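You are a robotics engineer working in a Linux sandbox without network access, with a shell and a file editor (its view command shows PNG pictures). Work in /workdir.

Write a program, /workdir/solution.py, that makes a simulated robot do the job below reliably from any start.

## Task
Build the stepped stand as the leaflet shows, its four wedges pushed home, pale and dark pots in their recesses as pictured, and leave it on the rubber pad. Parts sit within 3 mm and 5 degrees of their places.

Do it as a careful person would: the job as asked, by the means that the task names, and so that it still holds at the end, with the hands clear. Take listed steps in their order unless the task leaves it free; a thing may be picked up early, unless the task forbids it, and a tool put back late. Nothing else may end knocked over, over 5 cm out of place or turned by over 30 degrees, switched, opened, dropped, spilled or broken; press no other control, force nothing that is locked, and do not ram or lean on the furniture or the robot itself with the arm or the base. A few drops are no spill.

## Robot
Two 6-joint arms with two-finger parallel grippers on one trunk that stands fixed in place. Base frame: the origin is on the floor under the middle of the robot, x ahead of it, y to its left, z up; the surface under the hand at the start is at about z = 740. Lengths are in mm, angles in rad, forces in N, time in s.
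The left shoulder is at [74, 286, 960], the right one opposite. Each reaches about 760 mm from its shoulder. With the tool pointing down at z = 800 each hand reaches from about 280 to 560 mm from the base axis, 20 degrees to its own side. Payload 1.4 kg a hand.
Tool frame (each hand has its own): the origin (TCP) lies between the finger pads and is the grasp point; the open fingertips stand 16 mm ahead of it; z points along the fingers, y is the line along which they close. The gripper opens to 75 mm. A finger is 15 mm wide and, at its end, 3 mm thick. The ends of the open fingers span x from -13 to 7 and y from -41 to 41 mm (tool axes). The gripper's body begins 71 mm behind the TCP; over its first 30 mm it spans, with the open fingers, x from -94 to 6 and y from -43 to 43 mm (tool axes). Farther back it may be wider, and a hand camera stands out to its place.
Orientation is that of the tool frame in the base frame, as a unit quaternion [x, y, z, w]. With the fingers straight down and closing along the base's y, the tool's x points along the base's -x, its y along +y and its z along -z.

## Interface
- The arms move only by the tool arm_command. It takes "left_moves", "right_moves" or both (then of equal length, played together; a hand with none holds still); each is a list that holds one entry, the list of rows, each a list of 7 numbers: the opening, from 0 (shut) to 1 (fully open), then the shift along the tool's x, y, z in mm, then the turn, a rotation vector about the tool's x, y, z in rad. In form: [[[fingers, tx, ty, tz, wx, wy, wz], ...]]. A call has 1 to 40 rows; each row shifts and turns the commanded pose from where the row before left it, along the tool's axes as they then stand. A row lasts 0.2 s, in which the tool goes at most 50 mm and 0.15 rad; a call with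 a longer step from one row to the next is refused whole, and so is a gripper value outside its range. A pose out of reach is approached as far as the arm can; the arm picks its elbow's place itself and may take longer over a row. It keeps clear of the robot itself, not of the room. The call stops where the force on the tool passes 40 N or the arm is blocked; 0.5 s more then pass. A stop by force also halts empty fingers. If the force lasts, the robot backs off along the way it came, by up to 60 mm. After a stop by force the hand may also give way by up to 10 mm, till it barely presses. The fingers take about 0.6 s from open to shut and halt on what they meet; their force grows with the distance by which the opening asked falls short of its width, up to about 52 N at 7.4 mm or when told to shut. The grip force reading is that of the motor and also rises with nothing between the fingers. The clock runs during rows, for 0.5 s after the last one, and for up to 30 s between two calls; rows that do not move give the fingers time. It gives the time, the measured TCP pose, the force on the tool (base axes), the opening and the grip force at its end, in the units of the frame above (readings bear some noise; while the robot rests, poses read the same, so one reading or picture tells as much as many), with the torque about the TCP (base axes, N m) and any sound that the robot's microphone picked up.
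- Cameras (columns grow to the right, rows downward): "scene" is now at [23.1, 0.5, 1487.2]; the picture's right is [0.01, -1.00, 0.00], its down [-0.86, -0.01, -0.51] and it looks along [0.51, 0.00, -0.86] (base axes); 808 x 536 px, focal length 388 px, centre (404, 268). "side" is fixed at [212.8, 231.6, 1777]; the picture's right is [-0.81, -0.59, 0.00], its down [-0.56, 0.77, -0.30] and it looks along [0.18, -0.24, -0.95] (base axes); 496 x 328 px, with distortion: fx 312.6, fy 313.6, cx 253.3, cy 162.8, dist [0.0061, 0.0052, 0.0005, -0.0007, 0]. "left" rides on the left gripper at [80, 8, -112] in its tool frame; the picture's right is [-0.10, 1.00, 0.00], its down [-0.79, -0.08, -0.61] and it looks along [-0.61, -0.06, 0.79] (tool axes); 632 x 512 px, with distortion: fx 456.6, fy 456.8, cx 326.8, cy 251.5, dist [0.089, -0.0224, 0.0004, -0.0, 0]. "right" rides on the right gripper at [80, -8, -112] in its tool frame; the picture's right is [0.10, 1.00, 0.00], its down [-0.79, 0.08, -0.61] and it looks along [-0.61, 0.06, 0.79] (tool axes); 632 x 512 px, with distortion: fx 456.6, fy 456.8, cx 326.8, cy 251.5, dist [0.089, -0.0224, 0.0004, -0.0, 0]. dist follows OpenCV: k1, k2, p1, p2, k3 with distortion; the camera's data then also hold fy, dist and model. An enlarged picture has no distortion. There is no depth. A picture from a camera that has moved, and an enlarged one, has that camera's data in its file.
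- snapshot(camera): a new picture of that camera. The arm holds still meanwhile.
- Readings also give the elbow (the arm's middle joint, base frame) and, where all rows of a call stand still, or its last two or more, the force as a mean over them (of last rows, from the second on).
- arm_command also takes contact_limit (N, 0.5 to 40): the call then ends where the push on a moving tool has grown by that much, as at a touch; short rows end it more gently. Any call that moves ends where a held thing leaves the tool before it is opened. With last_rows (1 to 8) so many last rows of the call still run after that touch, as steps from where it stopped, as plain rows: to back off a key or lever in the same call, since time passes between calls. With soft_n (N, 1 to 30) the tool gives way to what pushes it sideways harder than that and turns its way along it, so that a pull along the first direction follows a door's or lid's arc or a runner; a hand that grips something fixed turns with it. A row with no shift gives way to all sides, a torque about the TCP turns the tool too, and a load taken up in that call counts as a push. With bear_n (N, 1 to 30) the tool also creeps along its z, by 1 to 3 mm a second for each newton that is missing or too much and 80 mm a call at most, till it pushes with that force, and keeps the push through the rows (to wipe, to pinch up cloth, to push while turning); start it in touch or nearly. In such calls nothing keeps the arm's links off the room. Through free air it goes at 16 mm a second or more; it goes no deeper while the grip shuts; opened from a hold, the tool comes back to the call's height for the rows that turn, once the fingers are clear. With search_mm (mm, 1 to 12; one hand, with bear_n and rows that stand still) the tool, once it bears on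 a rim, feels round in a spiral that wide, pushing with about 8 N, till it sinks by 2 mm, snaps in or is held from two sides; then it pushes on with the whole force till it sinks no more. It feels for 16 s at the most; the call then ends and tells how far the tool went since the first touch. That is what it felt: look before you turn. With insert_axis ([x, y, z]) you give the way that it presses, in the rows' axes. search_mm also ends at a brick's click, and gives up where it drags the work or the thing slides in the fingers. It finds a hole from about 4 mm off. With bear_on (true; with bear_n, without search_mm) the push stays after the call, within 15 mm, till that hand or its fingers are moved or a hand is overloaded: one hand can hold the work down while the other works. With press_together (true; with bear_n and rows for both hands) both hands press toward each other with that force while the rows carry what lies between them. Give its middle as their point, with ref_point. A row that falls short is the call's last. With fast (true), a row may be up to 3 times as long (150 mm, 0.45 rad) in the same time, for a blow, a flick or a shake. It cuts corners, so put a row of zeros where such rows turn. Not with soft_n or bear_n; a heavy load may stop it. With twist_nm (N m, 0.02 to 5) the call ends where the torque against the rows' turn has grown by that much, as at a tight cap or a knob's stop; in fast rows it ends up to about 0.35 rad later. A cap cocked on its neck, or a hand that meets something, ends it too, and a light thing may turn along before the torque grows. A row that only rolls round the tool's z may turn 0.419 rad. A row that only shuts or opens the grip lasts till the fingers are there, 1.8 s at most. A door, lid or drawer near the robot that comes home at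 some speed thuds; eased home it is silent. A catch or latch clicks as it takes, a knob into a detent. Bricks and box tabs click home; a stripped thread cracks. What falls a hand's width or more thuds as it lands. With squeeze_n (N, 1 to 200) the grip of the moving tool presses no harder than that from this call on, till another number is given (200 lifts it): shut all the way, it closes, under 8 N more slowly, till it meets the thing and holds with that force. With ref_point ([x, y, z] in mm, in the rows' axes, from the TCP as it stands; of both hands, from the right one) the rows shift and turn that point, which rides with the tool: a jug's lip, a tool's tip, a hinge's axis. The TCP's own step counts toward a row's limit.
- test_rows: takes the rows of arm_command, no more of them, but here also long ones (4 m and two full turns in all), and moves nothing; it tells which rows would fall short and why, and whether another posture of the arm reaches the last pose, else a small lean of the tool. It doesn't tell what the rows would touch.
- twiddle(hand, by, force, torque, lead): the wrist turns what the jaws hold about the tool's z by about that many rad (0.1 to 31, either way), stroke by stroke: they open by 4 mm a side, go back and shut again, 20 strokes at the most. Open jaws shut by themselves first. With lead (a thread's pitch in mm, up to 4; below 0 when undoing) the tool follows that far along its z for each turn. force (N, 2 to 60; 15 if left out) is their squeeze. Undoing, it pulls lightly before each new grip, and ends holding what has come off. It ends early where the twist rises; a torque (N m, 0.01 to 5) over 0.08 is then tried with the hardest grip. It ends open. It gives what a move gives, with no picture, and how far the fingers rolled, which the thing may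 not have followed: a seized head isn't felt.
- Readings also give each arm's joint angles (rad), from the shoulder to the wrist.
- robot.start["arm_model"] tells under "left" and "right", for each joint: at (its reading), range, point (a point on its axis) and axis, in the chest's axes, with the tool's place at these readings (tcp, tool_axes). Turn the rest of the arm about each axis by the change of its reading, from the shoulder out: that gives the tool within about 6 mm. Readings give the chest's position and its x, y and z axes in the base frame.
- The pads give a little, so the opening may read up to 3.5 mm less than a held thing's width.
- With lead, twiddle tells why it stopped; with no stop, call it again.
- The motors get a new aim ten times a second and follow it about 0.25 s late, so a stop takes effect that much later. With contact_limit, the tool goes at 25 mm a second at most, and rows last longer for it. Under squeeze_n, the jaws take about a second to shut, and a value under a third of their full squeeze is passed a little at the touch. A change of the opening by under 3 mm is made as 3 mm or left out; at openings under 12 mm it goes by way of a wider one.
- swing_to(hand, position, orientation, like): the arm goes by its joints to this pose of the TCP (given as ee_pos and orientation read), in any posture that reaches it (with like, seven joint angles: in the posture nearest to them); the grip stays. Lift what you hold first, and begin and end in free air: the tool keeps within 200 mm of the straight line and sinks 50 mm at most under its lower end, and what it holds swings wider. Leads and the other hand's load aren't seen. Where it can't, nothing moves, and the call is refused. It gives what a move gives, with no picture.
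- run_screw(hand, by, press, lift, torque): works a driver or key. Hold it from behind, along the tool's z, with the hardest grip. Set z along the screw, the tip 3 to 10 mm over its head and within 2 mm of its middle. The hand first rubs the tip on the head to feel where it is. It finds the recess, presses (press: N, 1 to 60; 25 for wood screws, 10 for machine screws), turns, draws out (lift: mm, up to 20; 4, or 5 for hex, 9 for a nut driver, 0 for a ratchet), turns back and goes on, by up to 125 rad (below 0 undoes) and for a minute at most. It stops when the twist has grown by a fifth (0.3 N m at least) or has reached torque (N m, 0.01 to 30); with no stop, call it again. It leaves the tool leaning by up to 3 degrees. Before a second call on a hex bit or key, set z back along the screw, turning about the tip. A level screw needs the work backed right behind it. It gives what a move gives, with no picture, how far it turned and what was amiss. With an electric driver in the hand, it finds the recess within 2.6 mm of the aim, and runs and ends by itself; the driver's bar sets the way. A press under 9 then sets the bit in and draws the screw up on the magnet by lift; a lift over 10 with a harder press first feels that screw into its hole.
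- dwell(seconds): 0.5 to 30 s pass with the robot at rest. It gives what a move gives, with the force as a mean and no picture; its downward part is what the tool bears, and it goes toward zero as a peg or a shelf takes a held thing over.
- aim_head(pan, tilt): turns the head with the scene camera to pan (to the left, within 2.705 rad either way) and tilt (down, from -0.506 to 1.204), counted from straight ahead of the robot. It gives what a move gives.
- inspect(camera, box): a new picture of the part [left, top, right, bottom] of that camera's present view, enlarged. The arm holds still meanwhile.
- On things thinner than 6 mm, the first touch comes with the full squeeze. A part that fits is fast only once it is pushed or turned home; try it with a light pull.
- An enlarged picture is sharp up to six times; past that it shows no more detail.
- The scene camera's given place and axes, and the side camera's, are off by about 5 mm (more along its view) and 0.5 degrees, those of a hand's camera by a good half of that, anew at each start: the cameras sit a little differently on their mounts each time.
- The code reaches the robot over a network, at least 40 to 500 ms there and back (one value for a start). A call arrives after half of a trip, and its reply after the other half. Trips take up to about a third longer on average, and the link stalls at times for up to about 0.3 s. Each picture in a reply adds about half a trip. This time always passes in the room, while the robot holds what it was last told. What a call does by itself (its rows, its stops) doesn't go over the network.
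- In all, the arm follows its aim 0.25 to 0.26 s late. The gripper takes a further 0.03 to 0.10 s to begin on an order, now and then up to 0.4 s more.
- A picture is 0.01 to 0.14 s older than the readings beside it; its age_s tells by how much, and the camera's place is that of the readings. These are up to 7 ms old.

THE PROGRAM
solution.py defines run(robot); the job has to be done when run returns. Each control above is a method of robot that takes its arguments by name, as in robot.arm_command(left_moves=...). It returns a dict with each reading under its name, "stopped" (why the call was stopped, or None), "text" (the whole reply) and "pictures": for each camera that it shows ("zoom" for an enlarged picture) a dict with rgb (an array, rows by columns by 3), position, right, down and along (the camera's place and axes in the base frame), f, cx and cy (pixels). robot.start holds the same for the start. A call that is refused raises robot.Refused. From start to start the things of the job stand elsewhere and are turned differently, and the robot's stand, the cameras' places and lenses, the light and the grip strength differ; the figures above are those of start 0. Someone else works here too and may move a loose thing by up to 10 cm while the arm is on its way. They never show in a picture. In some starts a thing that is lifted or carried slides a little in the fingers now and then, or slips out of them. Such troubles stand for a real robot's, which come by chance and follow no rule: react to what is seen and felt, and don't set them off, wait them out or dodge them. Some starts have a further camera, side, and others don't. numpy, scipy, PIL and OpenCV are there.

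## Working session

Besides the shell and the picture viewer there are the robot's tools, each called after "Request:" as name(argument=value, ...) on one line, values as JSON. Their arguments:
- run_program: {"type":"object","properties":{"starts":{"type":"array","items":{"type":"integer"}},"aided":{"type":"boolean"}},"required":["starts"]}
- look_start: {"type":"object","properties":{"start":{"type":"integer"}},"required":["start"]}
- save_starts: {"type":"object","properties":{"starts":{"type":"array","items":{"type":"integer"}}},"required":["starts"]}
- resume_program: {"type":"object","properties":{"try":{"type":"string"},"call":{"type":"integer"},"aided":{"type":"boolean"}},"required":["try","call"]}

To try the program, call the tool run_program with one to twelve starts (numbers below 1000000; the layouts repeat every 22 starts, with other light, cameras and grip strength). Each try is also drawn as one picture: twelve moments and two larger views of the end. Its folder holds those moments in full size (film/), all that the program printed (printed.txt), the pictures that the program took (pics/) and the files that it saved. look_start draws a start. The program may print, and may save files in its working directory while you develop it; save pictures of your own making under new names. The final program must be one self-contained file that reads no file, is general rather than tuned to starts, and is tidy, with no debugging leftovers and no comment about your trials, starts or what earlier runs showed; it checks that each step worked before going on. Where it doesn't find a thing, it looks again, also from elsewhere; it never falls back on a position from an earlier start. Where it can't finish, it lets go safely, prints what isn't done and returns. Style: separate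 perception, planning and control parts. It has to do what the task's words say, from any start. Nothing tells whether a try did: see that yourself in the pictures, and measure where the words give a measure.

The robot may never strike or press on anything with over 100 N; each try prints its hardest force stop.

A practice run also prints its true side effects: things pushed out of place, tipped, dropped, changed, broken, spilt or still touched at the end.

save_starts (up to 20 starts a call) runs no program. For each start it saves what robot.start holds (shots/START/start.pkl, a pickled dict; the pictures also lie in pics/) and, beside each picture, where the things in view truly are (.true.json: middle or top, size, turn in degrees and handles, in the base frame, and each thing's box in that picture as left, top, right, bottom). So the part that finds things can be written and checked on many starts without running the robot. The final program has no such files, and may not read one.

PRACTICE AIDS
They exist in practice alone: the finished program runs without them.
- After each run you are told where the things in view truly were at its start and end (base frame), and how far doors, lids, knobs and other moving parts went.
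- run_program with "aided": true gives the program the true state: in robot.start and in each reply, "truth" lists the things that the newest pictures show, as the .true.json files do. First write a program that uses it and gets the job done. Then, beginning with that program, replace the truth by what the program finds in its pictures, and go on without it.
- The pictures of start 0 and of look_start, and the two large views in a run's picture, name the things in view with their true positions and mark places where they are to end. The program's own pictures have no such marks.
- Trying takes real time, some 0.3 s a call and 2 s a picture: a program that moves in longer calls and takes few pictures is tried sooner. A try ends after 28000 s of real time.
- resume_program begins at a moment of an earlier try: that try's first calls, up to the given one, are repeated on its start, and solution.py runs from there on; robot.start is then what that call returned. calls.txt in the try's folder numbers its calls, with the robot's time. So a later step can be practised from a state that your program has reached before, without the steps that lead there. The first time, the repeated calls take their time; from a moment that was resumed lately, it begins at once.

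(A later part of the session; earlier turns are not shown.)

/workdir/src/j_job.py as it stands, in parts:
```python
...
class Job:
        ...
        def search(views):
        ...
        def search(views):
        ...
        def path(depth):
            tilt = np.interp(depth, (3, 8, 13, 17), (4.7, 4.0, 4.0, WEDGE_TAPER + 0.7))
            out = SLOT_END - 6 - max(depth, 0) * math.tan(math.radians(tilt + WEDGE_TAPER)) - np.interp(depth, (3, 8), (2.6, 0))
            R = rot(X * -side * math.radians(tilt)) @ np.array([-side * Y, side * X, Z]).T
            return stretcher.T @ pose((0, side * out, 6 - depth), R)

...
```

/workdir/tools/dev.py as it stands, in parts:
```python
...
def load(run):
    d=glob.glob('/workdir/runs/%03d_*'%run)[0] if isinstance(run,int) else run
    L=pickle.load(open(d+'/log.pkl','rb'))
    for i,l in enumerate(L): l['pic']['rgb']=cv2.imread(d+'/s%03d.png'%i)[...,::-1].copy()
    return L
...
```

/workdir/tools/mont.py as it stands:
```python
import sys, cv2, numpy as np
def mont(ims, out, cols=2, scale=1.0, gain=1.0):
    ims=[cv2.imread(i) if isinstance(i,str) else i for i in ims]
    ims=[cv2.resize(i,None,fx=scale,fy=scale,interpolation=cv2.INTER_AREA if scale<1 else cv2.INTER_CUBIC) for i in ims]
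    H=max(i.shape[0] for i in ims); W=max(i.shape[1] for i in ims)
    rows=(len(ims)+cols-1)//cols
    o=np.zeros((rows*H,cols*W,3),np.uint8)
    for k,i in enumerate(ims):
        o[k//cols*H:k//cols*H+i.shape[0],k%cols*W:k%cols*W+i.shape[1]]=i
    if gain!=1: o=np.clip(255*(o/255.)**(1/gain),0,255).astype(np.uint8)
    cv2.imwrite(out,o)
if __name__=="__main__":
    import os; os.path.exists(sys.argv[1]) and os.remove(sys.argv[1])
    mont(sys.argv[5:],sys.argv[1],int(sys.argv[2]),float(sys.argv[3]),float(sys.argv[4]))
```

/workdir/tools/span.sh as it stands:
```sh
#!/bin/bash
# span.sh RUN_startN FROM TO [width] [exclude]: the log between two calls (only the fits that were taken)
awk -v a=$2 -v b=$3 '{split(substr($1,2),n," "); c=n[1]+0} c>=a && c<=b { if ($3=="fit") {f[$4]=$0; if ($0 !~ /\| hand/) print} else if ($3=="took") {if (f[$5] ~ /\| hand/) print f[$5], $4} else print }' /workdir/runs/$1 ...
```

```bash
cd /workdir && python3 - <<'E'
import pickle
T=pickle.load(open('runs/052_start63/truths.pkl','rb')) if 0 else None
f=open('runs/052_start63/truths.pkl','rb'); L=[]
while f.peek(1): L.append(pickle.load(f))
print(len(L), type(L[0]), str(L[0])[:200])
for n,t in L:
    if 570<n<650:
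        w=[x for x in t if 'wedge'==x['name'] and abs(x['middle'][1]+66)<80 ]
        if w: print(n,[{k:v for k,v in x.items() if k in('middle','turn','size','tilt')} for x in w])
E
N=30 tools/span.sh 052_start63 587 643 160 "> (route|choose|room|spots)|chose|fit |\] [lr] "; ls runs/052_start63/pics | tail -32 | tr '\n' ' '
```

```text
1 <class 'list'> [(6, 9.4, 'scene', [{'name': 'rubber pad', 'top': [365.0, -50.0, 744.0], 'size': [270.0, 250.0], 'yaw': -90.0}, {'name': 'stepped side board', 'centre': [350.0, -229.0, 847.0], 'size': [211.0, 205.0, 
[587] > seek 
[587] > outlooks 
[589] route [[240.0, -151.0, 1010.0]] 0.0s
[590] r 13 at [241.1 -153.6 1008.7] miss [-1.1 2.4 1.3] F [-1.3 -0.8 -0.2] o 18.70
[594] route [[280.0, -151.0, 1010.0]] 0.0s
[595] r 5 at [279.2 -151.7 1008.9] miss [0.4 0.5 1.1] F [0.5 -0.2 -0.5] o 18.70
[599] route [[240.0, 19.0, 1010.0]] 0.0s
[600] l 18 at [241.6 20.3 1009.2] miss [-1.6 -1.4 0.8] F [-0.5 0.7 0 ] o 18.70
[604] route [[280.0, 19.0, 1010.0]] 0.0s
[605] l 5 at [279.1 17.8 1008.8] miss [0.4 1.1 1.2] F [-0.6 0.7 -0.6] o 18.70
[609] route [[300.0, 400.0, 1000.0]] 0.0s
[610] l 18 at [302.5 401.3 1000.3] miss [-2.5 -1.3 -0.3] F [0.5 -0.2 0.2] o 18.70
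[610] route [[290.0, -399.0, 1015.0]] 0.0s
[611] r 13 at [291.7 -401.2 1013.7] miss [-1.7 2 1.3] F [-0.4 0.9 -0.2] o 18.70
[611] > seek 
[611] > outlooks 
[617] route [[240.0, -348.0, 1010.0]] 0.0s
[618] r 6 at [240.9 -350 1009.6] miss [-0.9 2.4 0.4] F [0.5 -0.4 -0.1] o 18.70
[626] route [[416.0, -348.0, 1010.0]] 0.0s
[627] r 10 at [415.7 -348.8 1009.6] miss [0.3 1.3 0.4] F [-1.4 0 -0.8] o 18.70
[635] route [[240.0, -44.0, 1010.0]] 0.0s
[636] r 17 at [241.1 -44.4 1010 ] miss [-1.1 0.2 0 ] F [0 -1 -0.8] o 18.70
[642] route [[290.0, -399.0, 1015.0]] 0.0s
[643] r 17 at [291.2 -399.5 1013.7] miss [-1.2 0.3 1.3] F [-0.5 1.5 -0.4] o 18.70
[643] found [506.6 24.6 747.4] [68.7 -70 -69.7]
[643] > stand_up pot
[643] > stand_up pot
[643] > stand_up pot
[643] > stand_up pot
[643] > stand_up pot
681_zoom.json 681_zoom.png 682_zoom.json 682_zoom.png 683_zoom.json 683_zoom.png 684_zoom.json 684_zoom.png 685_right.json 685_right.png 686_right.json 686_right.png 688_zoom.json 688_zoom.png 689_zoom.json 689_zoom.png 690_zoom.json 690_zoom.png 691_zoom.json 691_zoom.png 693_zoom.json 693_zoom.png 694_zoom.json 694_zoom.png 700_zoom.json 700_zoom.png 705_zoom.json 705_zoom.png 710_zoom.json 710_zoom.png 711_scene.json 711_scene.png Traceback (most recent call last):
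  File "<stdin>", line 6, in <module>
ValueError: too many values to unpack (expected 2)
```

```bash
cd /workdir && python3 - <<'E'
import pickle
L=pickle.load(open('runs/052_start63/truths.pkl','rb'))
last=None
for n,t,c,tr in L:
    if 565<n<650:
        w=[x for x in tr if 'wedge'==x['name'] and abs(x['centre'][1]+66)<80 and x['centre'][0]>380]
        s=str([{k:v for k,v in x.items() if k not in('name','box','size')} for x in w])
        if w and s!=last: print(n,t,c,s[:250]); last=s
E
cat > tools/pic.py <<'E'
"""pic.py RUN CALL..: the picture files of these calls"""
import sys,pickle,glob,os
d='/workdir/runs/'+sys.argv[1]; log=[]
with open(d+'/replies.pkl','rb') as f:
    while f.peek(1): log.append(pickle.load(f))
files=sorted((p for p in glob.glob(d+'/pics/*.png') if not os.path.basename(p).startswith('000')),key=lambda p:int(os.path.basename(p).split('_')[0]))
files=[p for p in files if not p.endswith('_scene.png') or p is not files[-1]]
m={n:p for (n,name,r),p in zip([l for l in log if l[2]['pictures']],files)}
print(' '.join(m[int(c)] for c in sys.argv[2:]))
E
python3 tools/pic.py 052_start63 571 580 586 588; ls runs/052_start63/f28[6-9]* runs/052_start63/f290*
```

```text
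/workdir/runs/052_start63/pics/621_right.png /workdir/runs/052_start63/pics/630_right.png /workdir/runs/052_start63/pics/636_zoom.png /workdir/runs/052_start63/pics/638_zoom.png
runs/052_start63/f286_0.jpg
runs/052_start63/f287_0.jpg
runs/052_start63/f288_0.jpg
runs/052_start63/f289_0.jpg
runs/052_start63/f290_0.jpgTraceback (most recent call last):
  File "<stdin>", line 4, in <module>
ValueError: too many values to unpack (expected 4)
```

```bash
cd /workdir && python3 - <<'E'
import pickle
L=pickle.load(open('runs/052_start63/truths.pkl','rb'))
print(len(L),[ (type(x).__name__, len(x) if hasattr(x,'__len__') else x) for x in L[0]], [ (type(x).__name__, len(x) if hasattr(x,'__len__') else x) for x in L[-1]])
last=None
for e in L:
    n=e[0]; tr=e[3]
    if 565<n<650:
        w=[x for x in tr if 'wedge'==x['name'] and abs(x['centre'][1]+66)<80 and x['centre'][0]>380]
        s=str([{k:v for k,v in x.items() if k not in('name','box','size')} for x in w])
        if w and s!=last: print(n,e[1],e[2],s[:250]); last=s
E
python3 tools/mont.py /tmp/m.jpg 2 0.8 1.3 runs/052_start63/f286_0.jpg runs/052_start63/f288_0.jpg runs/052_start63/pics/636_zoom.png runs/052_start63/pics/638_zoom.png
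```

```text
242 [('int', 6), ('float', 9.4), ('str', 5), ('list', 16), ('dict', 2)] [('int', 659), ('float', 945.0), ('str', 5), ('list', 16), ('dict', 2)]
571 845.9 right [{'centre': [415.0, -69.0, 812.0], 'yaw': 1.0, 'tilt': 3, 'foot_top_z': [791.0, 833.0]}]
580 857.0 right [{'centre': [501.0, -66.0, 751.0], 'yaw': 0.0, 'tilt': 76, 'foot_top_z': [736.0, 765.0]}]
```

View /tmp/m.jpg

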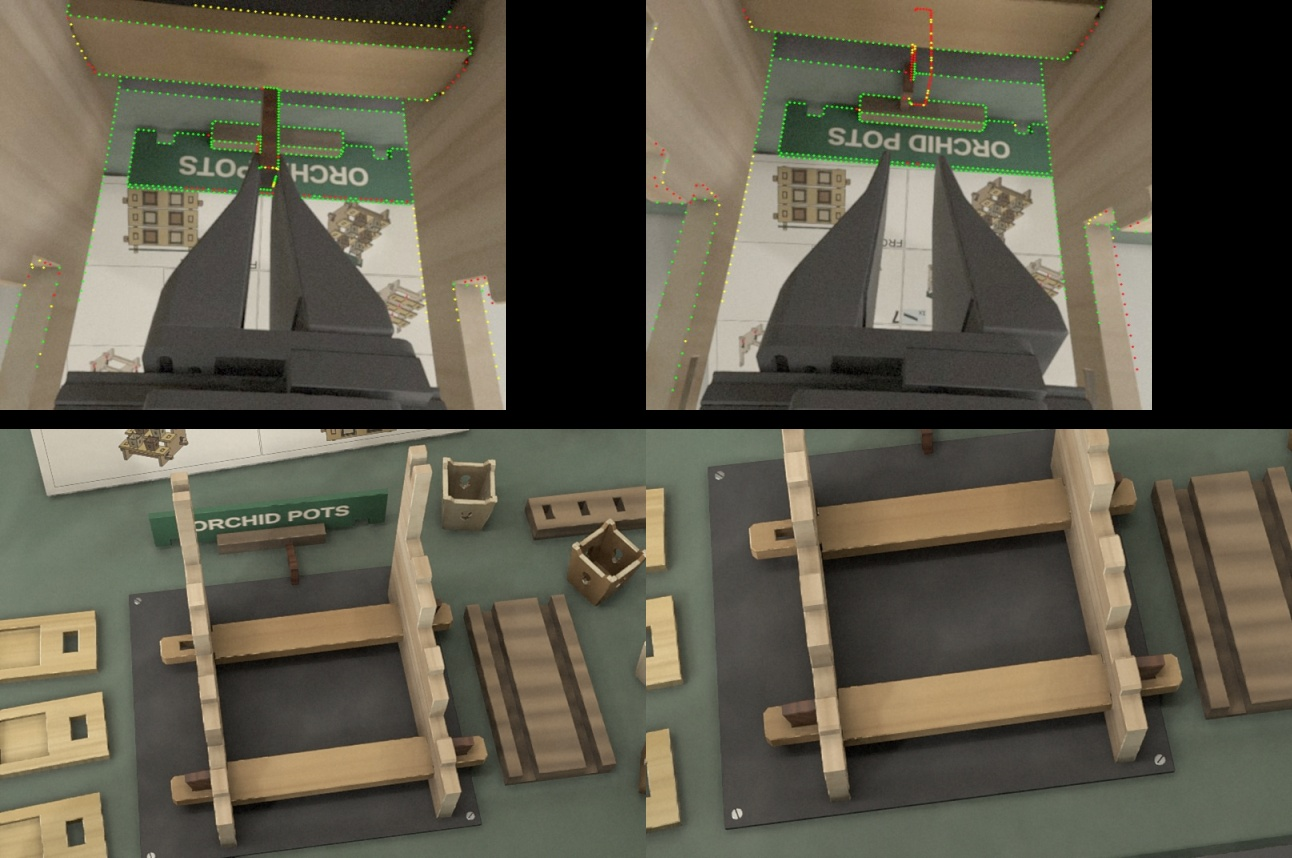

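```bash
cd /workdir && cat > /tmp/as.py <<'E'
import re,glob
for d in sorted(glob.glob('/workdir/runs/0[345]*_start*')):
    try: L=open(d+'/log.txt').read().split('\n')
    except: continue
    if int(d.split('/')[-1][:3])<38: continue
    seen=set(); step=''
    for i,l in enumerate(L):
        if 'STATE' in l: step=l.split('STATE ')[1]
        if 'went astray' in l and step not in seen:
            seen.add(step)
            prev=[x for x in L[max(0,i-40):i] if re.search(r'\] [lr] \d+ at',x)][-2:]
            fn=[x.split('> ')[1].split()[0] for x in L[max(0,i-60):i] if '> ' in x and 'route' not in x and 'spans' not in x][-2:]
            print(d[-11:],step[:10],l.split('TROUBLE the ')[1].split()[0],fn,[re.sub(r'.*\] ([lr] \d+) at \[ *\S+ +\S+ +(\S+?) *\].* o ',r'\1 z\2 o',x) for x in prev])
E
python3 /tmp/as.py | cut -c1-170; grep -h "WIDE" runs/05[02]_start*/log.txt | grep -oE "(wedge|pot|shelf|sign|stretcher) [0-9]+/[0-9.]+ d\[[^]]*\] \[[^]]*\]" | sed 's/[][]/ /g' | awk '{m=0; for(i=7;i<=9;i++) if ($i^2>m) m=$i^2; if (m>25) print}' | sed 's/  */ /g' | head -30
```

```text
038_start10 stretcher  stretcher ['choose', 'choose'] []
038_start10 sign step  sign ['choose', 'take'] []
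038_start11 pot 0 -1 s pot ['choose', 'take'] []
/038_start8 sign step  sign ['choose', 'take'] []
/038_start9 shelf 0 st shelf ['choose', 'take'] []
/038_start9 shelf 2 st shelf ['shelf', 'review'] []
040_start14 wedge -1 1 wedge ['review', 'take'] []
040_start25 shelf 1 st shelf ['shelf', 'review'] []
040_start25 shelf 2 st shelf ['shelf', 'review'] []
040_start34 shelf 0 st shelf ['choose', 'take'] []
044_start24 pot 0 1 st pot ['choose', 'take'] []
044_start26 wedge -1 0 wedge ['choose', 'take'] []
044_start26 pot 2 1 st pot ['choose', 'take'] []
044_start29 shelf 2 st shelf ['choose', 'take'] []
044_start31 pot 0 1 st pot ['choose', 'take'] []
044_start33 wedge -1 1 wedge ['take', 'let_go'] []
044_start58 wedge 1 1  wedge ['watch', 'take'] []
047_start58 wedge 1 1  wedge ['watch', 'take'] []
049_start38 shelf 1 st shelf ['choose', 'take'] []
049_start39 shelf 0 st shelf ['choose', 'take'] []
049_start39 shelf 2 st shelf ['choose', 'take'] []
049_start48 shelf 1 st shelf ['choose', 'take'] []
049_start50 shelf 1 st shelf ['choose', 'take'] []
049_start69 shelf 1 st shelf ['shelf', 'review'] []
049_start69 sign step  sign ['choose', 'take'] []
050_start36 pot 2 1 st pot ['choose', 'take'] []
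050_start41 pot 1 1 st pot ['choose', 'take'] []
050_start51 wedge -1 0 pot ['wedge', 'review'] []
050_start53 shelf 0 st shelf ['choose', 'take'] []
050_start70 wedge 1 0  wedge ['watch', 'take'] []
050_start70 sign step  sign ['choose', 'take'] []
052_start60 thread_on  board ['choose', 'take'] []
052_start62 shelf 2 st shelf ['choose', 'take'] []
052_start63 wedge 1 1  wedge ['take', 'let_go'] []
052_start75 pot 1 -1 s pot ['choose', 'take'] []
```

```bash
cd /workdir && cat > /tmp/as.py <<'E'
import re,glob
for d in sorted(glob.glob('/workdir/runs/0[345]*_start*')):
    try: L=open(d+'/log.txt').read().split('\n')
    except: continue
    if int(d.split('/')[-1][:3])<38: continue
    seen=set(); step=''
    for i,l in enumerate(L):
        if 'STATE' in l: step=l.split('STATE ')[1]
        if 'went astray' in l and step not in seen:
            seen.add(step)
            mv=[re.search(r'\] ([lr]) +(\d+) .*?at \[ *(\S+) +(\S+) +([\d.]+).* o +([\d.]+)',x) for x in L[max(0,i-40):i]]
            mv=[m for m in mv if m][-3:]
            print(d[-11:],step[:10],l.split('TROUBLE the ')[1].split()[0],' | '.join('%s%s z%.0f o%.0f'%(m[1],m[2],float(m[5]),float(m[6])) for m in mv))
E
python3 /tmp/as.py | cut -c1-170
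```

```text
038_start10 stretcher  stretcher 
038_start10 sign step  sign 
038_start11 pot 0 -1 s pot 
/038_start8 sign step  sign 
/038_start9 shelf 0 st shelf 
/038_start9 shelf 2 st shelf 
040_start14 wedge -1 1 wedge 
040_start25 shelf 1 st shelf 
040_start25 shelf 2 st shelf 
040_start34 shelf 0 st shelf 
044_start24 pot 0 1 st pot 
044_start26 wedge -1 0 wedge 
044_start26 pot 2 1 st pot 
044_start29 shelf 2 st shelf 
044_start31 pot 0 1 st pot 
044_start33 wedge -1 1 wedge 
044_start58 wedge 1 1  wedge 
047_start58 wedge 1 1  wedge 
049_start38 shelf 1 st shelf 
049_start39 shelf 0 st shelf 
049_start39 shelf 2 st shelf 
049_start48 shelf 1 st shelf 
049_start50 shelf 1 st shelf 
049_start69 shelf 1 st shelf 
049_start69 sign step  sign 
050_start36 pot 2 1 st pot 
050_start41 pot 1 1 st pot 
050_start51 wedge -1 0 pot 
050_start53 shelf 0 st shelf 
050_start70 wedge 1 0  wedge 
050_start70 sign step  sign 
052_start60 thread_on  board 
052_start62 shelf 2 st shelf 
052_start63 wedge 1 1  wedge 
052_start75 pot 1 -1 s pot 
```

```bash
cd /workdir && grep -B6 "went astray" runs/052_start75/log.txt | cut -c1-120 | head -5; sed -i 's/r.\\] (\[lr\]) +(\\d+) .\*?at/r"\\] (left|right|l|r) +(\\d+) .*?at/; s/ o +(\[\\d.\]+).,x)/ o(?:pen)? +([\\d.]+)",x)/' /tmp/as.py; grep -n "re.search" /tmp/as.py
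```

```text
[946 1576s]   r 17 at [ 563.4 -259.5  833.7] miss [-3.9  2.7  1.9] F [-2.4 -0.3  1. ] o 63.90
[947 1577s]   r 3 at [ 559.4 -254.6  831.2] miss [ 0.1 -2.2  4.4] F [1.7 0.9 1. ] o 63.90
[948 1578s]   r 3 at [ 557.3 -255.1  834.3] miss [ 2.2 -1.7  1.3] F [0.5 0.9 0.3] o 63.90
[949 1578s]   fit 499 0.1s 221/0.29 | hand 0/0.00 d[ 0.3 -0.4 -0.3] [0.  0.  0.1]; pot 156/0.02 d[-0.3  0.6  0. ] [-0.  
[949 1578s]   fit 500 0.1s 224/0.29 | hand 0/0.00 d[ 0.9 -1.1 -2.3] [0.1 0.4 0.3]; pot 159/0.02 d[-0.3  0.9  0. ] [ 0.  
11:            mv=[re.search(r"\] (left|right|l|r) +(\d+) .*?at \[ *(\S+) +(\S+) +([\d.]+).* o(?:pen)? +([\d.]+)",x) for x in L[max(0,i-40):i]]
```

```bash
cd /workdir && sed -i 's/r"\\] (left|right|l|r) +/r"\\] +(l|r) +/' /tmp/as.py && python3 /tmp/as.py | cut -c1-170
```

```text
038_start10 stretcher  stretcher l1 z777 o46 | l7 z819 o46 | l28 z807 o74
038_start10 sign step  sign l3 z794 o22 | l3 z804 o22 | l3 z800 o22
038_start11 pot 0 -1 s pot r18 z1016 o64 | r18 z838 o64 | r3 z838 o64
/038_start8 sign step  sign l5 z802 o22 | l3 z800 o22 | l3 z801 o22
/038_start9 shelf 0 st shelf l5 z826 o19 | l23 z1000 o19 | l23 z803 o72
/038_start9 shelf 2 st shelf l2 z852 o57 | l1 z852 o72 | l7 z894 o72
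040_start14 wedge -1 1 wedge r22 z977 o19 | r15 z828 o19 | r3 z826 o19
040_start25 shelf 1 st shelf l2 z820 o57 | l1 z820 o72 | l7 z866 o72
040_start25 shelf 2 st shelf l2 z852 o57 | l1 z852 o72 | l7 z895 o72
040_start34 shelf 0 st shelf l3 z757 o72 | l1 z758 o57 | l6 z784 o0
044_start24 pot 0 1 st pot l25 z999 o22 | r13 z834 o63
044_start26 wedge -1 0 wedge r5 z805 o19 | r3 z805 o19 | r3 z804 o19
044_start26 pot 2 1 st pot r1 z787 o46 | r6 z804 o46 | r35 z855 o0
044_start29 shelf 2 st shelf l1 z851 o72 | l7 z892 o72 | l20 z803 o72
044_start31 pot 0 1 st pot l23 z999 o22 | r11 z836 o64
044_start33 wedge -1 1 wedge r2 z823 o6 | r1 z823 o19 | r7 z867 o19
044_start58 wedge 1 1  wedge l3 z1000 o19 | l23 z890 o19 | l3 z888 o19
047_start58 wedge 1 1  wedge r3 z1011 o19 | l24 z1001 o19 | l23 z887 o19
049_start38 shelf 1 st shelf l18 z804 o72 | l5 z775 o72 | l3 z773 o72
049_start39 shelf 0 st shelf l1 z758 o57 | l6 z784 o57 | l22 z862 o0
049_start39 shelf 2 st shelf l1 z853 o72 | l7 z896 o72 | l17 z803 o72
049_start48 shelf 1 st shelf l1 z820 o72 | l7 z863 o72 | l19 z801 o72
049_start50 shelf 1 st shelf l3 z758 o72 | l1 z757 o57 | l6 z782 o0
049_start69 shelf 1 st shelf l2 z820 o57 | l1 z820 o72 | l7 z862 o72
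049_start69 sign step  sign l1 z788 o5 | l6 z811 o5 | l19 z994 o0
050_start36 pot 2 1 st pot r7 z935 o64 | r15 z1013 o64 | r18 z836 o64
050_start41 pot 1 1 st pot r7 z904 o64 | r16 z1014 o64 | r18 z836 o64
050_start51 wedge -1 0 pot r2 z811 o19 | r4 z821 o19 | r23 z1015 o19
050_start53 shelf 0 st shelf l5 z820 o19 | l24 z1001 o19 | l24 z803 o72
050_start70 wedge 1 0  wedge r3 z1016 o19 | l23 z997 o19 | l23 z860 o19
050_start70 sign step  sign l3 z785 o22 | l1 z785 o5 | l6 z808 o0
052_start60 thread_on  board r3 z848 o30 | r1 z848 o12 | l16 z893 o30
052_start62 shelf 2 st shelf l1 z852 o72 | l7 z897 o72 | l19 z806 o72
052_start63 wedge 1 1  wedge r1 z824 o13 | r1 z824 o19 | r7 z867 o19
052_start75 pot 1 -1 s pot r17 z834 o64 | r3 z831 o64 | r3 z834 o64
```

```bash
cd /workdir && N=14 tools/span.sh 052_start60 196 216 230 "> (route|choose|room|spots)|chose|\] +[lr] |route"; echo; N=12 tools/span.sh 052_start72 724 742 230 "> (route|choose|room|spots)|chose|route"
```

```text
[197] > attempt 
[197] STATE thread_on step 7
[197] > thread_on
[197] > hold right board
[197] > take right board 
[199] fit 113 597/0.78 | hand 0/0.00 d[-2.5 -0.1 -0.6] [-0.2 0.6 -0 ]; board 131/0.66 d[1.2 0.5 -0.1] [0.8 0.1 -0.2] calm
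[201] fit 115 820/0.76 | hand 0/0.00 d[-0.2 0.4 -0.5] [0.1 -0 0.1]; board 174/0.76 d[-0.4 0.5 -0.2] [-0.1 0 -0 ] calm
[205] > hold left board 
[205] > take left board 
[207] fit 118 322/0.64 | hand 0/0.00 d[-5.7 -6 5.3] [0.4 0.6 0.5]; board 79/0.48 d[1.9 1.3 0.2] [-0.2 0 2.4] WIDE
[207] TROUBLE the board went astray [415.3 122 745.2] [0 0.5 -0.6] 
[207] > recover 
[210] > find board
[211] fit 119 387/0.92 | board 387/0.92 d[-1.2 -0.4 -0 ] [-0 -0 0.2]

[724] fit 373 706/0.68 | hand 62/0.59 d[0.8 0.2 0.5] [0 0 -0.1]; sign 62/0.59 d[-0.2 -0.3 -0.1] [-0.7 -0.1 -0.6] calm
[725] l 20 at [464.4 19.3 1004.2] miss [-10.5 -4.7 -1.7] F [2.1 -0.5 0.5] o 4.70
[726] l 3 at [462.3 17 1004.6] miss [-8.4 -2.4 -2 ] F [1 0.4 -1.4] o 4.70
[727] l 3 at [461.4 15.9 1004.5] miss [-7.6 -1.3 -2 ] F [1.9 0.6 -1.3] o 4.70
[728] l 3 at [461 15.1 1004.6] miss [-7.1 -0.5 -2 ] F [4.3 -0.6 0.3] o 4.70
[730] fit 375 133/0.67 710/0.67 | hand 211/0.16 d[-0.6 0.8 1.3] [-0 0.4 0.2]; sign 211/0.16 d[0.1 0.6 -1.6] [1.2 -0.1 0 ]; stand 348/0.84 d[-0.4 -0.5 -0 ] [0 -0 -0.3]; board 99/0.87 d[0.1 0.2 0 ] [0.5 0 0 ] calm
[732] fit 377 131/0.66 709/0.67 | hand 208/0.16 d[-0.3 0.5 1 ] [-0 0.4 0.1]; sign 208/0.16 d[-0 0.8 -1.7] [1.3 -0 0.1]; stand 347/0.84 d[-0.5 -0.2 -0 ] [0 -0 -0.3]; board 99/0.88 d[0.1 0.1 0 ] [0.5 0 -0 ] calm
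[732] TROUBLE the sign can't be made out in the hand
[732] > recover 
[733] l 2 at [462.9 14.8 1005.1] miss [-1.9 0.3 -0.5] F [-0.8 0.3 -1.2] o 4.70
[734] l 3 at [463.7 14.7 1005.7] miss [-0.8 0.1 -0.6] F [-1.2 0 -1.1] o 4.70
[735] r 2 at [288.9 -351.7 1015.6] miss [0.3 -0 -0.1] F [-0.1 -0.4 -0.6] o 18.60
```

```bash
cd /workdir && N=16 tools/span.sh 052_start72 736 752 200 "> (route|choose|room|spots)|chose|route|fit_frame|watch|\] r "; python3 tools/mont.py /tmp/m.jpg 2 0.8 1.3 runs/052_start72/f377_0.jpg runs/052_start72/f377_1.jpg
```

```text
[736] r 3 at [288.9 -351.7 1015.6] miss [0 0 0] F [1 0.1 1.3] o 18.60
[737] fit 379 373/0.85 | stand 373/0.85 d[-0.5 -0.1 0 ] [-0 -0 -0.2]; board 172/0.80 d[-0.3 0.2 -0 ] [-0.2 -0 -0 ]; board 156/0.88 d[-0.1 -0.1 0 ] [0 0 0.1]; stretcher 24/0.92 d[0.2 -0.3 0.1] [-0 -1.2
[737] fit 380 374/0.85 | stand 374/0.85 d[-0 -0 0] [-0 -0 -0]; board 172/0.81 d[-0 -0 0] [0 -0 0]; board 157/0.88 d[-0 -0 0] [-0 0 0]; stretcher 24/0.92 d[0 -0 0] [-0 -0.1 0 ]
[737] fit 381 611/0.81 | shelf 185/0.80 d[-0.6 -0.1 0 ] [-0 -0.2 -0 ]; shelf 190/0.79 d[-1 -0.3 -0 ] [-0 0.1 -0 ]; shelf 236/0.85 d[-0.6 -0.3 0 ] [-0 -0.1 -0.1]
[737] found None
[737] > stand_up pot
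[737] > stand_up pot
[737] > stand_up pot
[737] > stand_up pot
[737] > stand_up pot
[737] > stand_up pot
[737] > sign
[738] fit 382 373/0.85 | stand 373/0.85 d[-0 -0 0] [-0 -0 0]; board 173/0.81 d[-0.2 0.2 0 ] [-0.2 -0 -0 ]; board 155/0.88 d[-0.2 -0.1 -0 ] [0 -0 0.1]; stretcher 24/0.91 d[0.2 -0.3 0.1] [-0 -1.2 -0 ]
[738] fit 383 373/0.84 | stand 373/0.84 d[-0 0 0] [-0 -0 -0]; board 174/0.80 d[-0 0 0] [-0 -0 -0]; board 155/0.88 d[-0 -0 0] [0 0 0]; stretcher 24/0.91 d[0 -0 0] [-0 -0.1 0 ]
[738] fit 384 611/0.81 | shelf 185/0.80 d[-0.6 -0.1 0 ] [-0 -0.2 -0 ]; shelf 190/0.79 d[-1 -0.3 -0 ] [-0 0.1 -0.1]; shelf 236/0.85 d[-0.6 -0.2 0 ] [-0 -0.1 -0.1]
[738] > fetch left 
```

View /tmp/m.jpg

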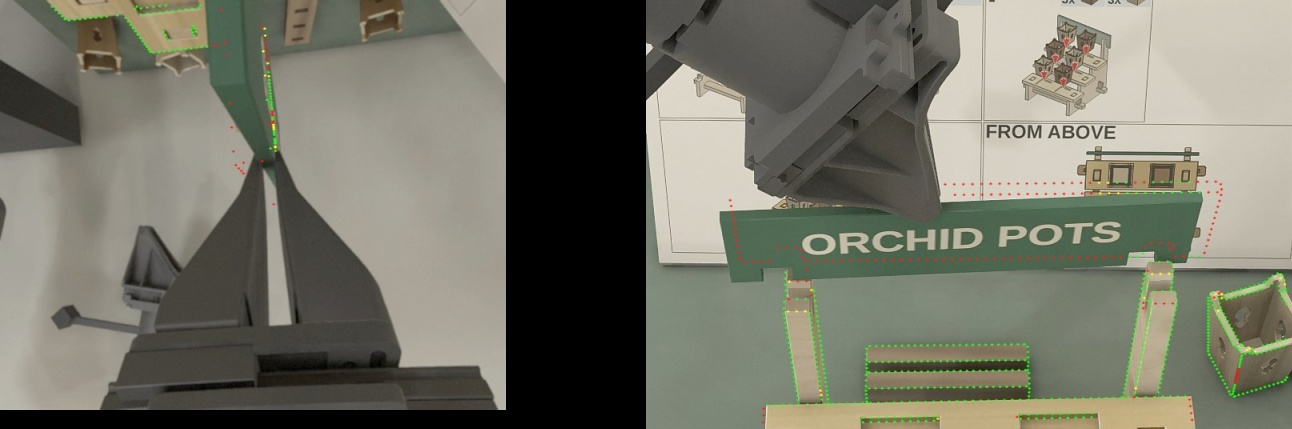

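```bash
cd /workdir && python3 - <<'E'
import pickle
L=pickle.load(open('runs/052_start73/truths.pkl','rb'))
for e in L:
    if e[0] in (410,416,418,428):
        print(e[0],[(x['centre'],x.get('tilt'),x.get('foot_top_z')) for x in e[3] if x['name']=='wedge'], str(e[4])[:100])
E
grep -E "^\[41[68] " runs/052_start73/log.txt | sed 's/  */ /g' | cut -c1-170; grep -h "WIDE" runs/05[02]_start*/log.txt | grep -c wedge; for f in runs/05[02]_start*; do awk -v f=${f: -6} '$3=="fit"{F[$4]=$0} $3=="took" && $4=="WIDE" {s=F[$5]; if (s ~ /hand [1-9][0-9]*\/[0-9.]* d[^;]*; wedge/) print f, s}' $f/log.txt; done | sed 's/  */ /g; s/\[ /[/g; s/| hand.*; wedge/wedge/; s/; stand.*//' | cut -c1-120; python3 tools/mont.py /tmp/m.jpg 2 0.9 1.5 runs/052_start73/f222_0.jpg runs/052_start73/f223_0.jpg
```

```text
410 [([340.0, -120.0, 779.0], 5, [758.0, 800.0]), ([337.0, 79.0, 777.0], 5, [757.0, 798.0]), ([570.0, -327.0, 765.0], 0, [745.0, 785.0]), ([570.0, -361.0, 765.0], 0, [745.0, 785.0])] {'left': (array([[-9.66014258e-01, -1.11731033e-03,  2.58486374e-01,
         3.00004094e+02],
     
416 [([340.0, -120.0, 779.0], 5, [758.0, 800.0]), ([337.0, 79.0, 777.0], 5, [757.0, 798.0]), ([570.0, -327.0, 786.0], 2, [766.0, 806.0]), ([570.0, -361.0, 765.0], 0, [745.0, 785.0])] {'left': (array([[-9.66116603e-01, -1.35516408e-03,  2.58102445e-01,
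         2.99988914e+02],
     
418 [([340.0, -120.0, 779.0], 5, [758.0, 800.0]), ([337.0, 79.0, 777.0], 5, [757.0, 798.0]), ([338.0, -25.0, 815.0], 6, [794.0, 836.0]), ([570.0, -361.0, 765.0], 0, [745.0, 785.0])] {'left': (array([[-9.65627758e-01, -2.35017492e-03,  2.59918275e-01,
         3.00235826e+02],
     
428 [([340.0, -120.0, 779.0], 5, [758.0, 800.0]), ([337.0, 79.0, 777.0], 5, [757.0, 798.0]), ([339.0, -26.0, 799.0], 6, [778.0, 820.0]), ([570.0, -361.0, 765.0], 0, [745.0, 785.0])] {'left': (array([[-9.65625372e-01, -2.47294320e-03,  2.59926001e-01,
         3.00236656e+02],
     
[416 647s] fit 222 0.2s 390/0.79 | hand 54/0.76 d[-0.1 -0.3 0. ] [-0. 0.2 0.1]; wedge 54/0.76 d[ 0.6 -0.3 0. ] [-0.1 0. 0.4]
[416 647s] fit 223 0.2s 399/0.82 | hand 63/0.90 d[-0.1 -0.3 0. ] [-0. 0.3 0.1]; wedge 63/0.90 d[ 8.8 0.1 -2.2] [ 0. -7.9 -0.2]
[416 647s] took WIDE 223
[416 647s] > route 
[416 647s] route [[570.0, -322.0, 858.0], [431.0, -159.0, 961.0], [345.0, -26.0, 858.0], [345.0, -26.0, 841.0]] 1.8s
[418 657s] fit 224 0.3s 403/0.72 | hand 63/0.86 d[-1.1 -0.3 -1.1] [-0.4 -0.4 0.2]; wedge 63/0.86 d[ 0.5 0.2 -0.1] [ 0.1 -0.2 0.6]
[418 657s] fit 225 0.3s 405/0.75 | hand 65/0.90 d[-1.1 -0.5 -1.3] [-0.5 -0.4 0.3]; wedge 65/0.90 d[-0.1 0.1 -3.3] [ 0.2 2.7 -0. ]
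[418 657s] took calm 224
0
tart36 [380 534s] fit 196 0.4s 229/0.75 816/0.84 wedge 30/0.75 d[0.8 -0. -0.2] [-0. 0. -0.]
tart36 [465 662s] fit 237 0.3s 202/0.81 692/0.81 wedge 43/0.80 d[-0.1 0. 0.2] [-0. 0.4 0.1]
tart36 [520 748s] fit 270 0.5s 427/0.85 931/0.88 wedge 22/0.75 d[1. 0. 1.2] [-0. -0.3 0.1]
tart40 [325 544s] fit 172 0.4s 252/0.73 752/0.84 wedge 39/0.79 d[0.9 -0.1 0.6] [0.2 -2.6 -0.4]
tart40 [474 816s] fit 249 0.4s 496/0.84 777/0.87 wedge 39/0.81 d[0.6 -0.4 0.1] [-1.1 -0.2 0.9]
tart40 [512 885s] fit 260 0.4s 253/0.82 742/0.87 wedge 5/0.67 d[0. 0. 0.1] [0. 0.1 0. ]
tart40 [613 1060s] fit 309 0.4s 281/0.80 900/0.88 wedge 30/0.84 d[-0.5 0. 0.1] [-0. 0. -0.]
tart41 [311 456s] fit 172 0.3s 347/0.82 559/0.85 wedge 83/0.79 d[1.6 1. -0.3] [0.9 -0.2 1.4]
tart41 [388 578s] fit 211 0.3s 308/0.78 422/0.66 wedge 63/0.82 d[0.6 -0.1 -0.2] [-0. 0.3 0. ]
tart41 [412 614s] fit 218 0.3s 216/0.77 346/0.65 wedge 31/0.72 d[4.7 -0.3 -1.5] [-0. -0.7 0.8]
tart41 [440 658s] fit 239 0.4s 426/0.82 609/0.87 wedge 11/0.96 d[0.8 0. 0.9] [-0. -0.1 0. ]
tart41 [575 876s] fit 290 0.4s 364/0.87 605/0.87 wedge 33/0.82 d[-0.2 0.1 0.1] [-0.1 -0.3 0.5]
tart46 [393 545s] fit 218 0.4s 219/0.80 819/0.85 wedge 92/0.88 d[-0.7 -0. -0. ] [0. 0.5 -0.2]
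tart46 [409 565s] fit 225 0.3s 219/0.73 747/0.77 wedge 57/0.89 d[0.3 0. 0. ] [0. -0.3 0.1]
tart46 [419 580s] fit 228 0.3s 203/0.68 699/0.84 wedge 42/0.87 d[-0.3 0. 0.1] [0. -0.3 0. ]
tart46 [452 627s] fit 235 0.3s 218/0.81 740/0.80 wedge 44/0.81 d[0.6 -0.1 -0.1] [-0. 0.4 -0.1]
tart51 [292 436s] fit 161 0.2s 521/0.77 wedge 44/0.89 d[0.5 0. -0.5] [-0.1 1.5 1. ]
tart51 [349 535s] fit 182 0.4s 316/0.54 830/0.38 wedge 99/0.82 d[-0.7 -0. 0.3] [-0. -0.2 0. ]
tart51 [366 561s] fit 187 0.3s 274/0.60 814/0.37 wedge 112/0.72 d[-4.4 0.1 0. ] [0.2 6.4 -0.3]
tart52 [336 566s] fit 177 0.4s 251/0.73 802/0.84 wedge 20/0.58 d[-0.3 0.1 -0. ] [0.4 1. 0. ]
tart52 [630 1100s] fit 310 0.4s 297/0.83 988/0.90 wedge 40/0.84 d[-0. -0. -0.] [-0. 0. 0.]
tart53 [356 520s] fit 190 0.4s 286/0.52 602/0.82 wedge 28/0.52 d[-1.2 -0. 0.3] [0. 0.2 -0. ]
tart53 [382 562s] fit 208 0.2s 607/0.78 wedge 86/0.91 d[1.2 0.6 -0.6] [-0.1 -0.1 3.2]
tart53 [415 614s] fit 225 0.3s 249/0.79 557/0.74 wedge 55/0.84 d[-0.3 0. -0.3] [-0. 0.1 0.1]
tart53 [424 628s] fit 228 0.3s 196/0.75 580/0.78 wedge 37/0.73 d[1.2 -0.1 -0.2] [-0. -0.2 0. ]
tart53 [436 646s] fit 231 0.3s 189/0.61 560/0.76 wedge 37/0.77 d[2.6 -0.6 0.1] [-0.8 -5.8 -1.1]
tart53 [445 660s] fit 234 0.3s 206/0.72 579/0.70 wedge 41/0.68 d[2.8 -0.1 -0.2] [-0.1 -0.9 0.2]
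tart53 [485 724s] fit 257 0.4s 440/0.80 630/0.86 wedge 11/0.99 d[1.4 -0. 0.2] [0. 0.3 0. ]
tart53 [552 826s] fit 289 0.2s 588/0.74 wedge 45/0.88 d[1.1 0.2 -0.6] [-0.1 0. -0.1]
tart53 [589 888s] fit 306 0.4s 270/0.85 651/0.73 wedge 57/0.91 d[1. -0.1 -0.4] [-0.1 -0.1 0.3]
tart53 [592 892s] fit 309 0.4s 279/0.85 708/0.86 wedge 70/0.86 d[-2.2 0.1 0.7] [0.1 -0.8 -0.2]
tart53 [614 926s] fit 314 0.4s 307/0.86 587/0.87 wedge 34/0.81 d[-0.9 -0.1 0.2] [-0.1 0.1 -0.2]
tart56 [435 684s] fit 234 0.4s 477/0.85 800/0.89 wedge 29/0.84 d[0.7 0. 0.7] [-0. -0.1 0. ]
tart57 [363 543s] fit 196 0.3s 223/0.67 595/0.67 wedge 59/0.76 d[0.7 -0.1 -0.3] [-0.1 -0.4 -0.2]
tart57 [379 565s] fit 203 0.3s 188/0.71 610/0.80 wedge 46/0.78 d[-1.4 0.1 -0. ] [0. 0.4 -0. ]
tart57 [524 797s] fit 267 0.2s 555/0.80 wedge 44/0.91 d[1. 0.2 -0.4] [-0.1 -0.2 0.3]
tart57 [551 845s] fit 280 0.3s 263/0.69 952/0.88 wedge 98/0.87 d[-2.8 0.2 0.7] [0.5 -2.1 -1. ]
tart67 [292 399s] fit 162 0.2s 575/0.77 wedge 92/0.93 d[0.5 -0.2 0.6] [-0.4 0.5 1.6]
tart67 [334 456s] fit 177 0.3s 263/0.75 653/0.81 wedge 38/0.62 d[1.6 0. -0.6] [0. -0.1 -0. ]
tart67 [344 470s] fit 180 0.3s 276/0.69 612/0.81 wedge 31/0.53 d[1.1 -0.5 -5.8] [-0.2 -3. 0.3]
tart67 [498 716s] fit 257 0.5s 488/0.83 708/0.86 wedge 21/0.75 d[0.9 0.1 1.5] [-0. -0. 0.]
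tart70 [341 494s] fit 186 0.3s 277/0.75 617/0.81 wedge 60/0.83 d[0.1 0.2 0.8] [-0.1 -2.9 1.6]
tart70 [479 709s] fit 278 0.4s 427/0.77 635/0.83 wedge 121/0.84 d[0.6 0.3 0.1] [-0.3 -5.6 0.8]
tart70 [486 717s] fit 283 0.3s 319/0.83 434/0.78 wedge 69/0.87 d[0.4 -0.1 -0.1] [0.1 0.1 -0.3]
tart70 [563 844s] fit 324 0.4s 460/0.84 677/0.83 wedge 38/0.78 d[1.7 0.1 2.9] [-0.3 -0. -0.1]
tart81 [367 506s] fit 204 0.3s 278/0.80 316/0.89 wedge 31/0.81 d[0.4 -0. -0.1] [0.2 -0.1 0.3]
tart81 [519 720s] fit 277 0.4s 286/0.84 599/0.89 wedge 39/0.82 d[-0. -0. -0.] [-0. 0. 0.]
tart60 [372 611s] fit 204 0.2s 499/0.82 wedge 87/0.89 d[1.2 -0. -0.2] [-0.3 0.8 1.9]
tart60 [478 806s] fit 257 0.7s 1253/0.84 872/0.82 wedge 143/0.74 d[1.1 0.1 2.4] [-0. 0.1 -0.5]
tart61 [405 596s] fit 215 0.4s 227/0.79 466/0.78 wedge 63/0.79 d[0.7 0. -0. ] [0. -0.4 -0. ]
tart61 [560 834s] fit 287 0.4s 292/0.82 576/0.88 wedge 51/0.82 d[-0.3 0. 0.1] [-0. 0.2 -0. ]
tart62 [410 618s] fit 216 0.4s 265/0.74 651/0.80 wedge 40/0.68 d[-0.7 0. 0.4] [0. -0.3 -0. ]
tart62 [443 676s] fit 236 0.2s 584/0.76 wedge 42/0.89 d[0.4 0.3 -0.1] [0.4 -0.2 0. ]
tart62 [476 730s] fit 253 0.4s 258/0.77 624/0.84 wedge 54/0.89 d[-0.4 -0.1 -0.5] [-0.1 0.1 -0.1]
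tart62 [512 784s] fit 264 0.4s 209/0.80 674/0.83 wedge 44/0.83 d[0.7 -0.1 -0.2] [-0.1 0.2 -0. ]
tart62 [561 880s] fit 297 0.5s 549/0.81 725/0.85 wedge 34/0.72 d[0.9 -0. 1.2] [-0.2 0.1 0.2]
tart62 [623 983s] fit 327 0.2s 567/0.77 wedge 36/0.86 d[4.6 0.4 -1.2] [0.1 -2. -0.2]
tart63 [298 438s] fit 166 0.5s 262/0.69 792/0.85 wedge 24/0.62 d[1.1 0. -0.5] [-0. -0.1 -0. ]
tart63 [406 602s] fit 217 0.4s 213/0.73 692/0.87 wedge 59/0.81 d[-1.3 0.1 0.1] [0. 0.3 -0.1]
tart63 [457 675s] fit 230 0.4s 199/0.64 651/0.85 wedge 36/0.83 d[-0.8 -0. 0.3] [-0.1 0.3 -0.1]
tart63 [480 708s] fit 246 0.2s 322/0.76 wedge 35/0.87 d[-4.9 -0.4 -3.7] [-0.5 2. 0.1]
tart63 [483 715s] fit 249 0.7s 1221/0.80 1255/0.88 wedge 133/0.72 d[3.9 0.2 5.7] [-0.9 -0.5 1. ]
tart66 [443 743s] fit 241 0.6s 516/0.80 875/0.84 wedge 34/0.79 d[0.8 -0.7 0.5] [-1.6 -0.5 1.1]
tart68 [336 499s] fit 176 0.4s 286/0.62 695/0.86 wedge 31/0.53 d[-2. 0.8 0.2] [1.4 2. 0. ]
tart68 [454 689s] fit 229 0.5s 204/0.67 696/0.87 wedge 42/0.86 d[-0.2 -0. 0.3] [0.1 1. -0.7]
tart68 [465 707s] fit 232 0.5s 206/0.81 818/0.85 wedge 56/0.84 d[1.1 0.2 0.6] [0.2 -1.8 0.3]
tart68 [516 801s] fit 265 0.6s 423/0.81 887/0.90 wedge 24/0.74 d[0.8 0.1 1.2] [-0. -0.1 -0. ]
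tart71 [315 519s] fit 174 0.4s 292/0.63 518/0.86 wedge 46/0.71 d[-0.2 0.7 0.2] [1.1 -0.2 0.5]
tart71 [325 536s] fit 177 0.4s 266/0.78 515/0.84 wedge 44/0.69 d[0.2 0.1 0.1] [0.2 -0.3 0.3]
tart71 [488 818s] fit 240 0.4s 206/0.80 465/0.81 wedge 39/0.77 d[-0.2 -0.1 0. ] [-0.1 0.4 0. ]
tart71 [542 919s] fit 273 0.5s 584/0.80 655/0.87 wedge 54/0.79 d[1.3 -0.6 2. ] [-1.1 -0.5 0.4]
tart71 [646 1099s] fit 320 0.4s 323/0.83 530/0.86 wedge 46/0.83 d[-0.1 0. -0.1] [0. -0. -0.1]
tart73 [292 449s] fit 158 0.5s 273/0.68 878/0.81 wedge 27/0.60 d[1.3 -0. -0.4] [-0. -0.2 -0. ]
tart73 [302 465s] fit 161 0.5s 276/0.76 870/0.83 wedge 23/0.77 d[2.7 0.6 -1. ] [1.4 -0.6 0.4]
tart73 [361 563s] fit 196 0.4s 226/0.78 821/0.85 wedge 64/0.86 d[-0.2 -0. -0.1] [0. 0.1 -0. ]
tart73 [389 604s] fit 205 0.5s 176/0.82 833/0.86 wedge 41/0.84 d[-1.4 0.3 0.4] [0.1 -1.3 0.2]
tart73 [416 647s] fit 223 0.2s 399/0.82 wedge 63/0.90 d[8.8 0.1 -2.2] [0. -7.9 -0.2]
tart74 [317 468s] fit 172 0.5s 257/0.74 810/0.81 wedge 16/0.51 d[5.9 -0.2 -0.5] [-0.2 -3.9 -0. ]
tart74 [366 549s] fit 200 0.2s 344/0.81 wedge 56/0.94 d[0.6 0.2 1.6] [0.3 2.5 0. ]
tart74 [471 729s] fit 247 0.5s 518/0.80 992/0.87 wedge 34/0.83 d[1.3 -0.3 2.7] [-0.3 0.2 0.2]
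tart75 [368 597s] fit 200 0.2s 378/0.80 wedge 36/0.89 d[0.5 0.1 1.2] [-0.1 0.1 -0.2]
tart75 [426 687s] fit 223 0.4s 199/0.79 659/0.89 wedge 37/0.77 d[-0.4 -0. 0.1] [-0.1 0.1 -0. ]
tart75 [450 729s] fit 242 0.7s 1380/0.82 1144/0.87 wedge 145/0.71 d[0. -0.4 0.6] [-0.6 0.3 0.1]
tart76 [284 418s] fit 151 0.2s 426/0.77 wedge 41/0.91 d[4.3 -0.2 -2.6] [-0.6 2.8 0.8]
tart76 [287 426s] fit 154 0.5s 474/0.73 869/0.83 wedge 150/0.84 d[-2.9 0.3 2.4] [0.1 -3.1 2.4]
tart76 [321 472s] fit 167 0.4s 255/0.74 641/0.83 wedge 39/0.72 d[-0.3 1.1 0.4] [1.8 -0.4 -0.8]
tart76 [330 486s] fit 170 0.4s 241/0.73 652/0.81 wedge 38/0.67 d[0. -0. 0.4] [0.1 -0.6 -0.5]
tart76 [394 592s] fit 205 0.4s 235/0.77 622/0.79 wedge 73/0.86 d[-0.7 0.1 0.1] [0.1 -0.4 0. ]
tart76 [468 716s] fit 244 0.5s 428/0.81 709/0.87 wedge 36/0.71 d[1.8 -0.2 2.6] [-0.7 -0.9 0.2]
tart76 [597 916s] fit 297 0.5s 251/0.84 746/0.86 wedge 38/0.87 d[-0. -0. 0.1] [0.1 0.1 -0.2]
```

```bash
cd /workdir; python3 - <<'E'
import pickle,glob,collections
C=collections.Counter()
for d in sorted(glob.glob('runs/05[02]_start*')):
    seen={}
    for e in pickle.load(open(d+'/truths.pkl','rb')):
        for x in e[3]:
            if x['name']=='wedge' and 797<=x['centre'][2]<=800 and 777<=x['foot_top_z'][0]<=779:
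                k=(round(x['centre'][0]/6),round(x['centre'][1]/6),x['tilt']); seen[k]=seen.get(k,0)+1
    for k,n in seen.items():
        if n>=3: C[k[2]]+=1
print(sorted(C.items()))
E
grep -n "resting_doubt" src/*.py | cut -c1-170; sed -n '/^class View/,/^class Fit/p' src/d_vision.py | grep -nE "tones|tint|telling" | cut -c1-190
```

```text
[(0, 55), (1, 1), (3, 2), (4, 23), (5, 20), (6, 2)]
src/f_eyes.py:17:def resting_doubt(T):
src/f_eyes.py:147:            body = Body(name, shape, bedded(shape, T, beds), doubt=resting_doubt(T))
src/f_eyes.py:216:        doubt, body.doubt = body.doubt, 0.5 * resting_doubt(body.T)
src/i_hands.py:288:        part.doubt = resting_doubt(T)
src/j_job.py:242:        part.doubt, part.surprise = resting_doubt(part.T), along(spread((4, 12, 0.1), (0.1, 0.1, 4)), part.T)
src/j_job.py:425:                self.hands.take(arm, part, grasp, resting_doubt(part.T))
11:        self.tones = np.log(cv2.GaussianBlur(self.rgb.astype(np.float32), (0, 0), 0.9) + 12)
73:        self.warmer = self.brighter = self.telling = np.zeros(0)
79:            tints = np.array([b.shape.tint for b in room] + [np.nan])
80:            contrast = np.nan_to_num(np.sign(tints[b1] - tints[b0]))
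81:            self.warmer = contrast * (np.minimum(tints[b0], tints[b1]) < WOOD)
82:            self.telling = np.where(contrast == 0, 0.3, 1.0)
84:            self.brighter = np.where((tints[b0] == tints[b1]) & (np.abs(rise) > 0.5), np.sign(rise), 0)
85:            if body.shape.tint == DARK:
86:                self.brighter = np.where(tints[b0] == DARK, 1, 0) - (tints[b1] == DARK)
88:            good &= (tints[b0] != tints[b1]) | (np.linalg.norm(n0 - n1, axis=1) > 0.4)
90:        self.warmer, self.brighter, self.telling = self.warmer[good], self.brighter[good], self.telling[good]
119:        tones = np.mean([self.view.sample(self.view.tones, line + k * self.along[:, None]) for k in (-2, 0, 2)], 0)
120:        slope = (tones[:, 2:] - tones[:, :-2]) / 2
```

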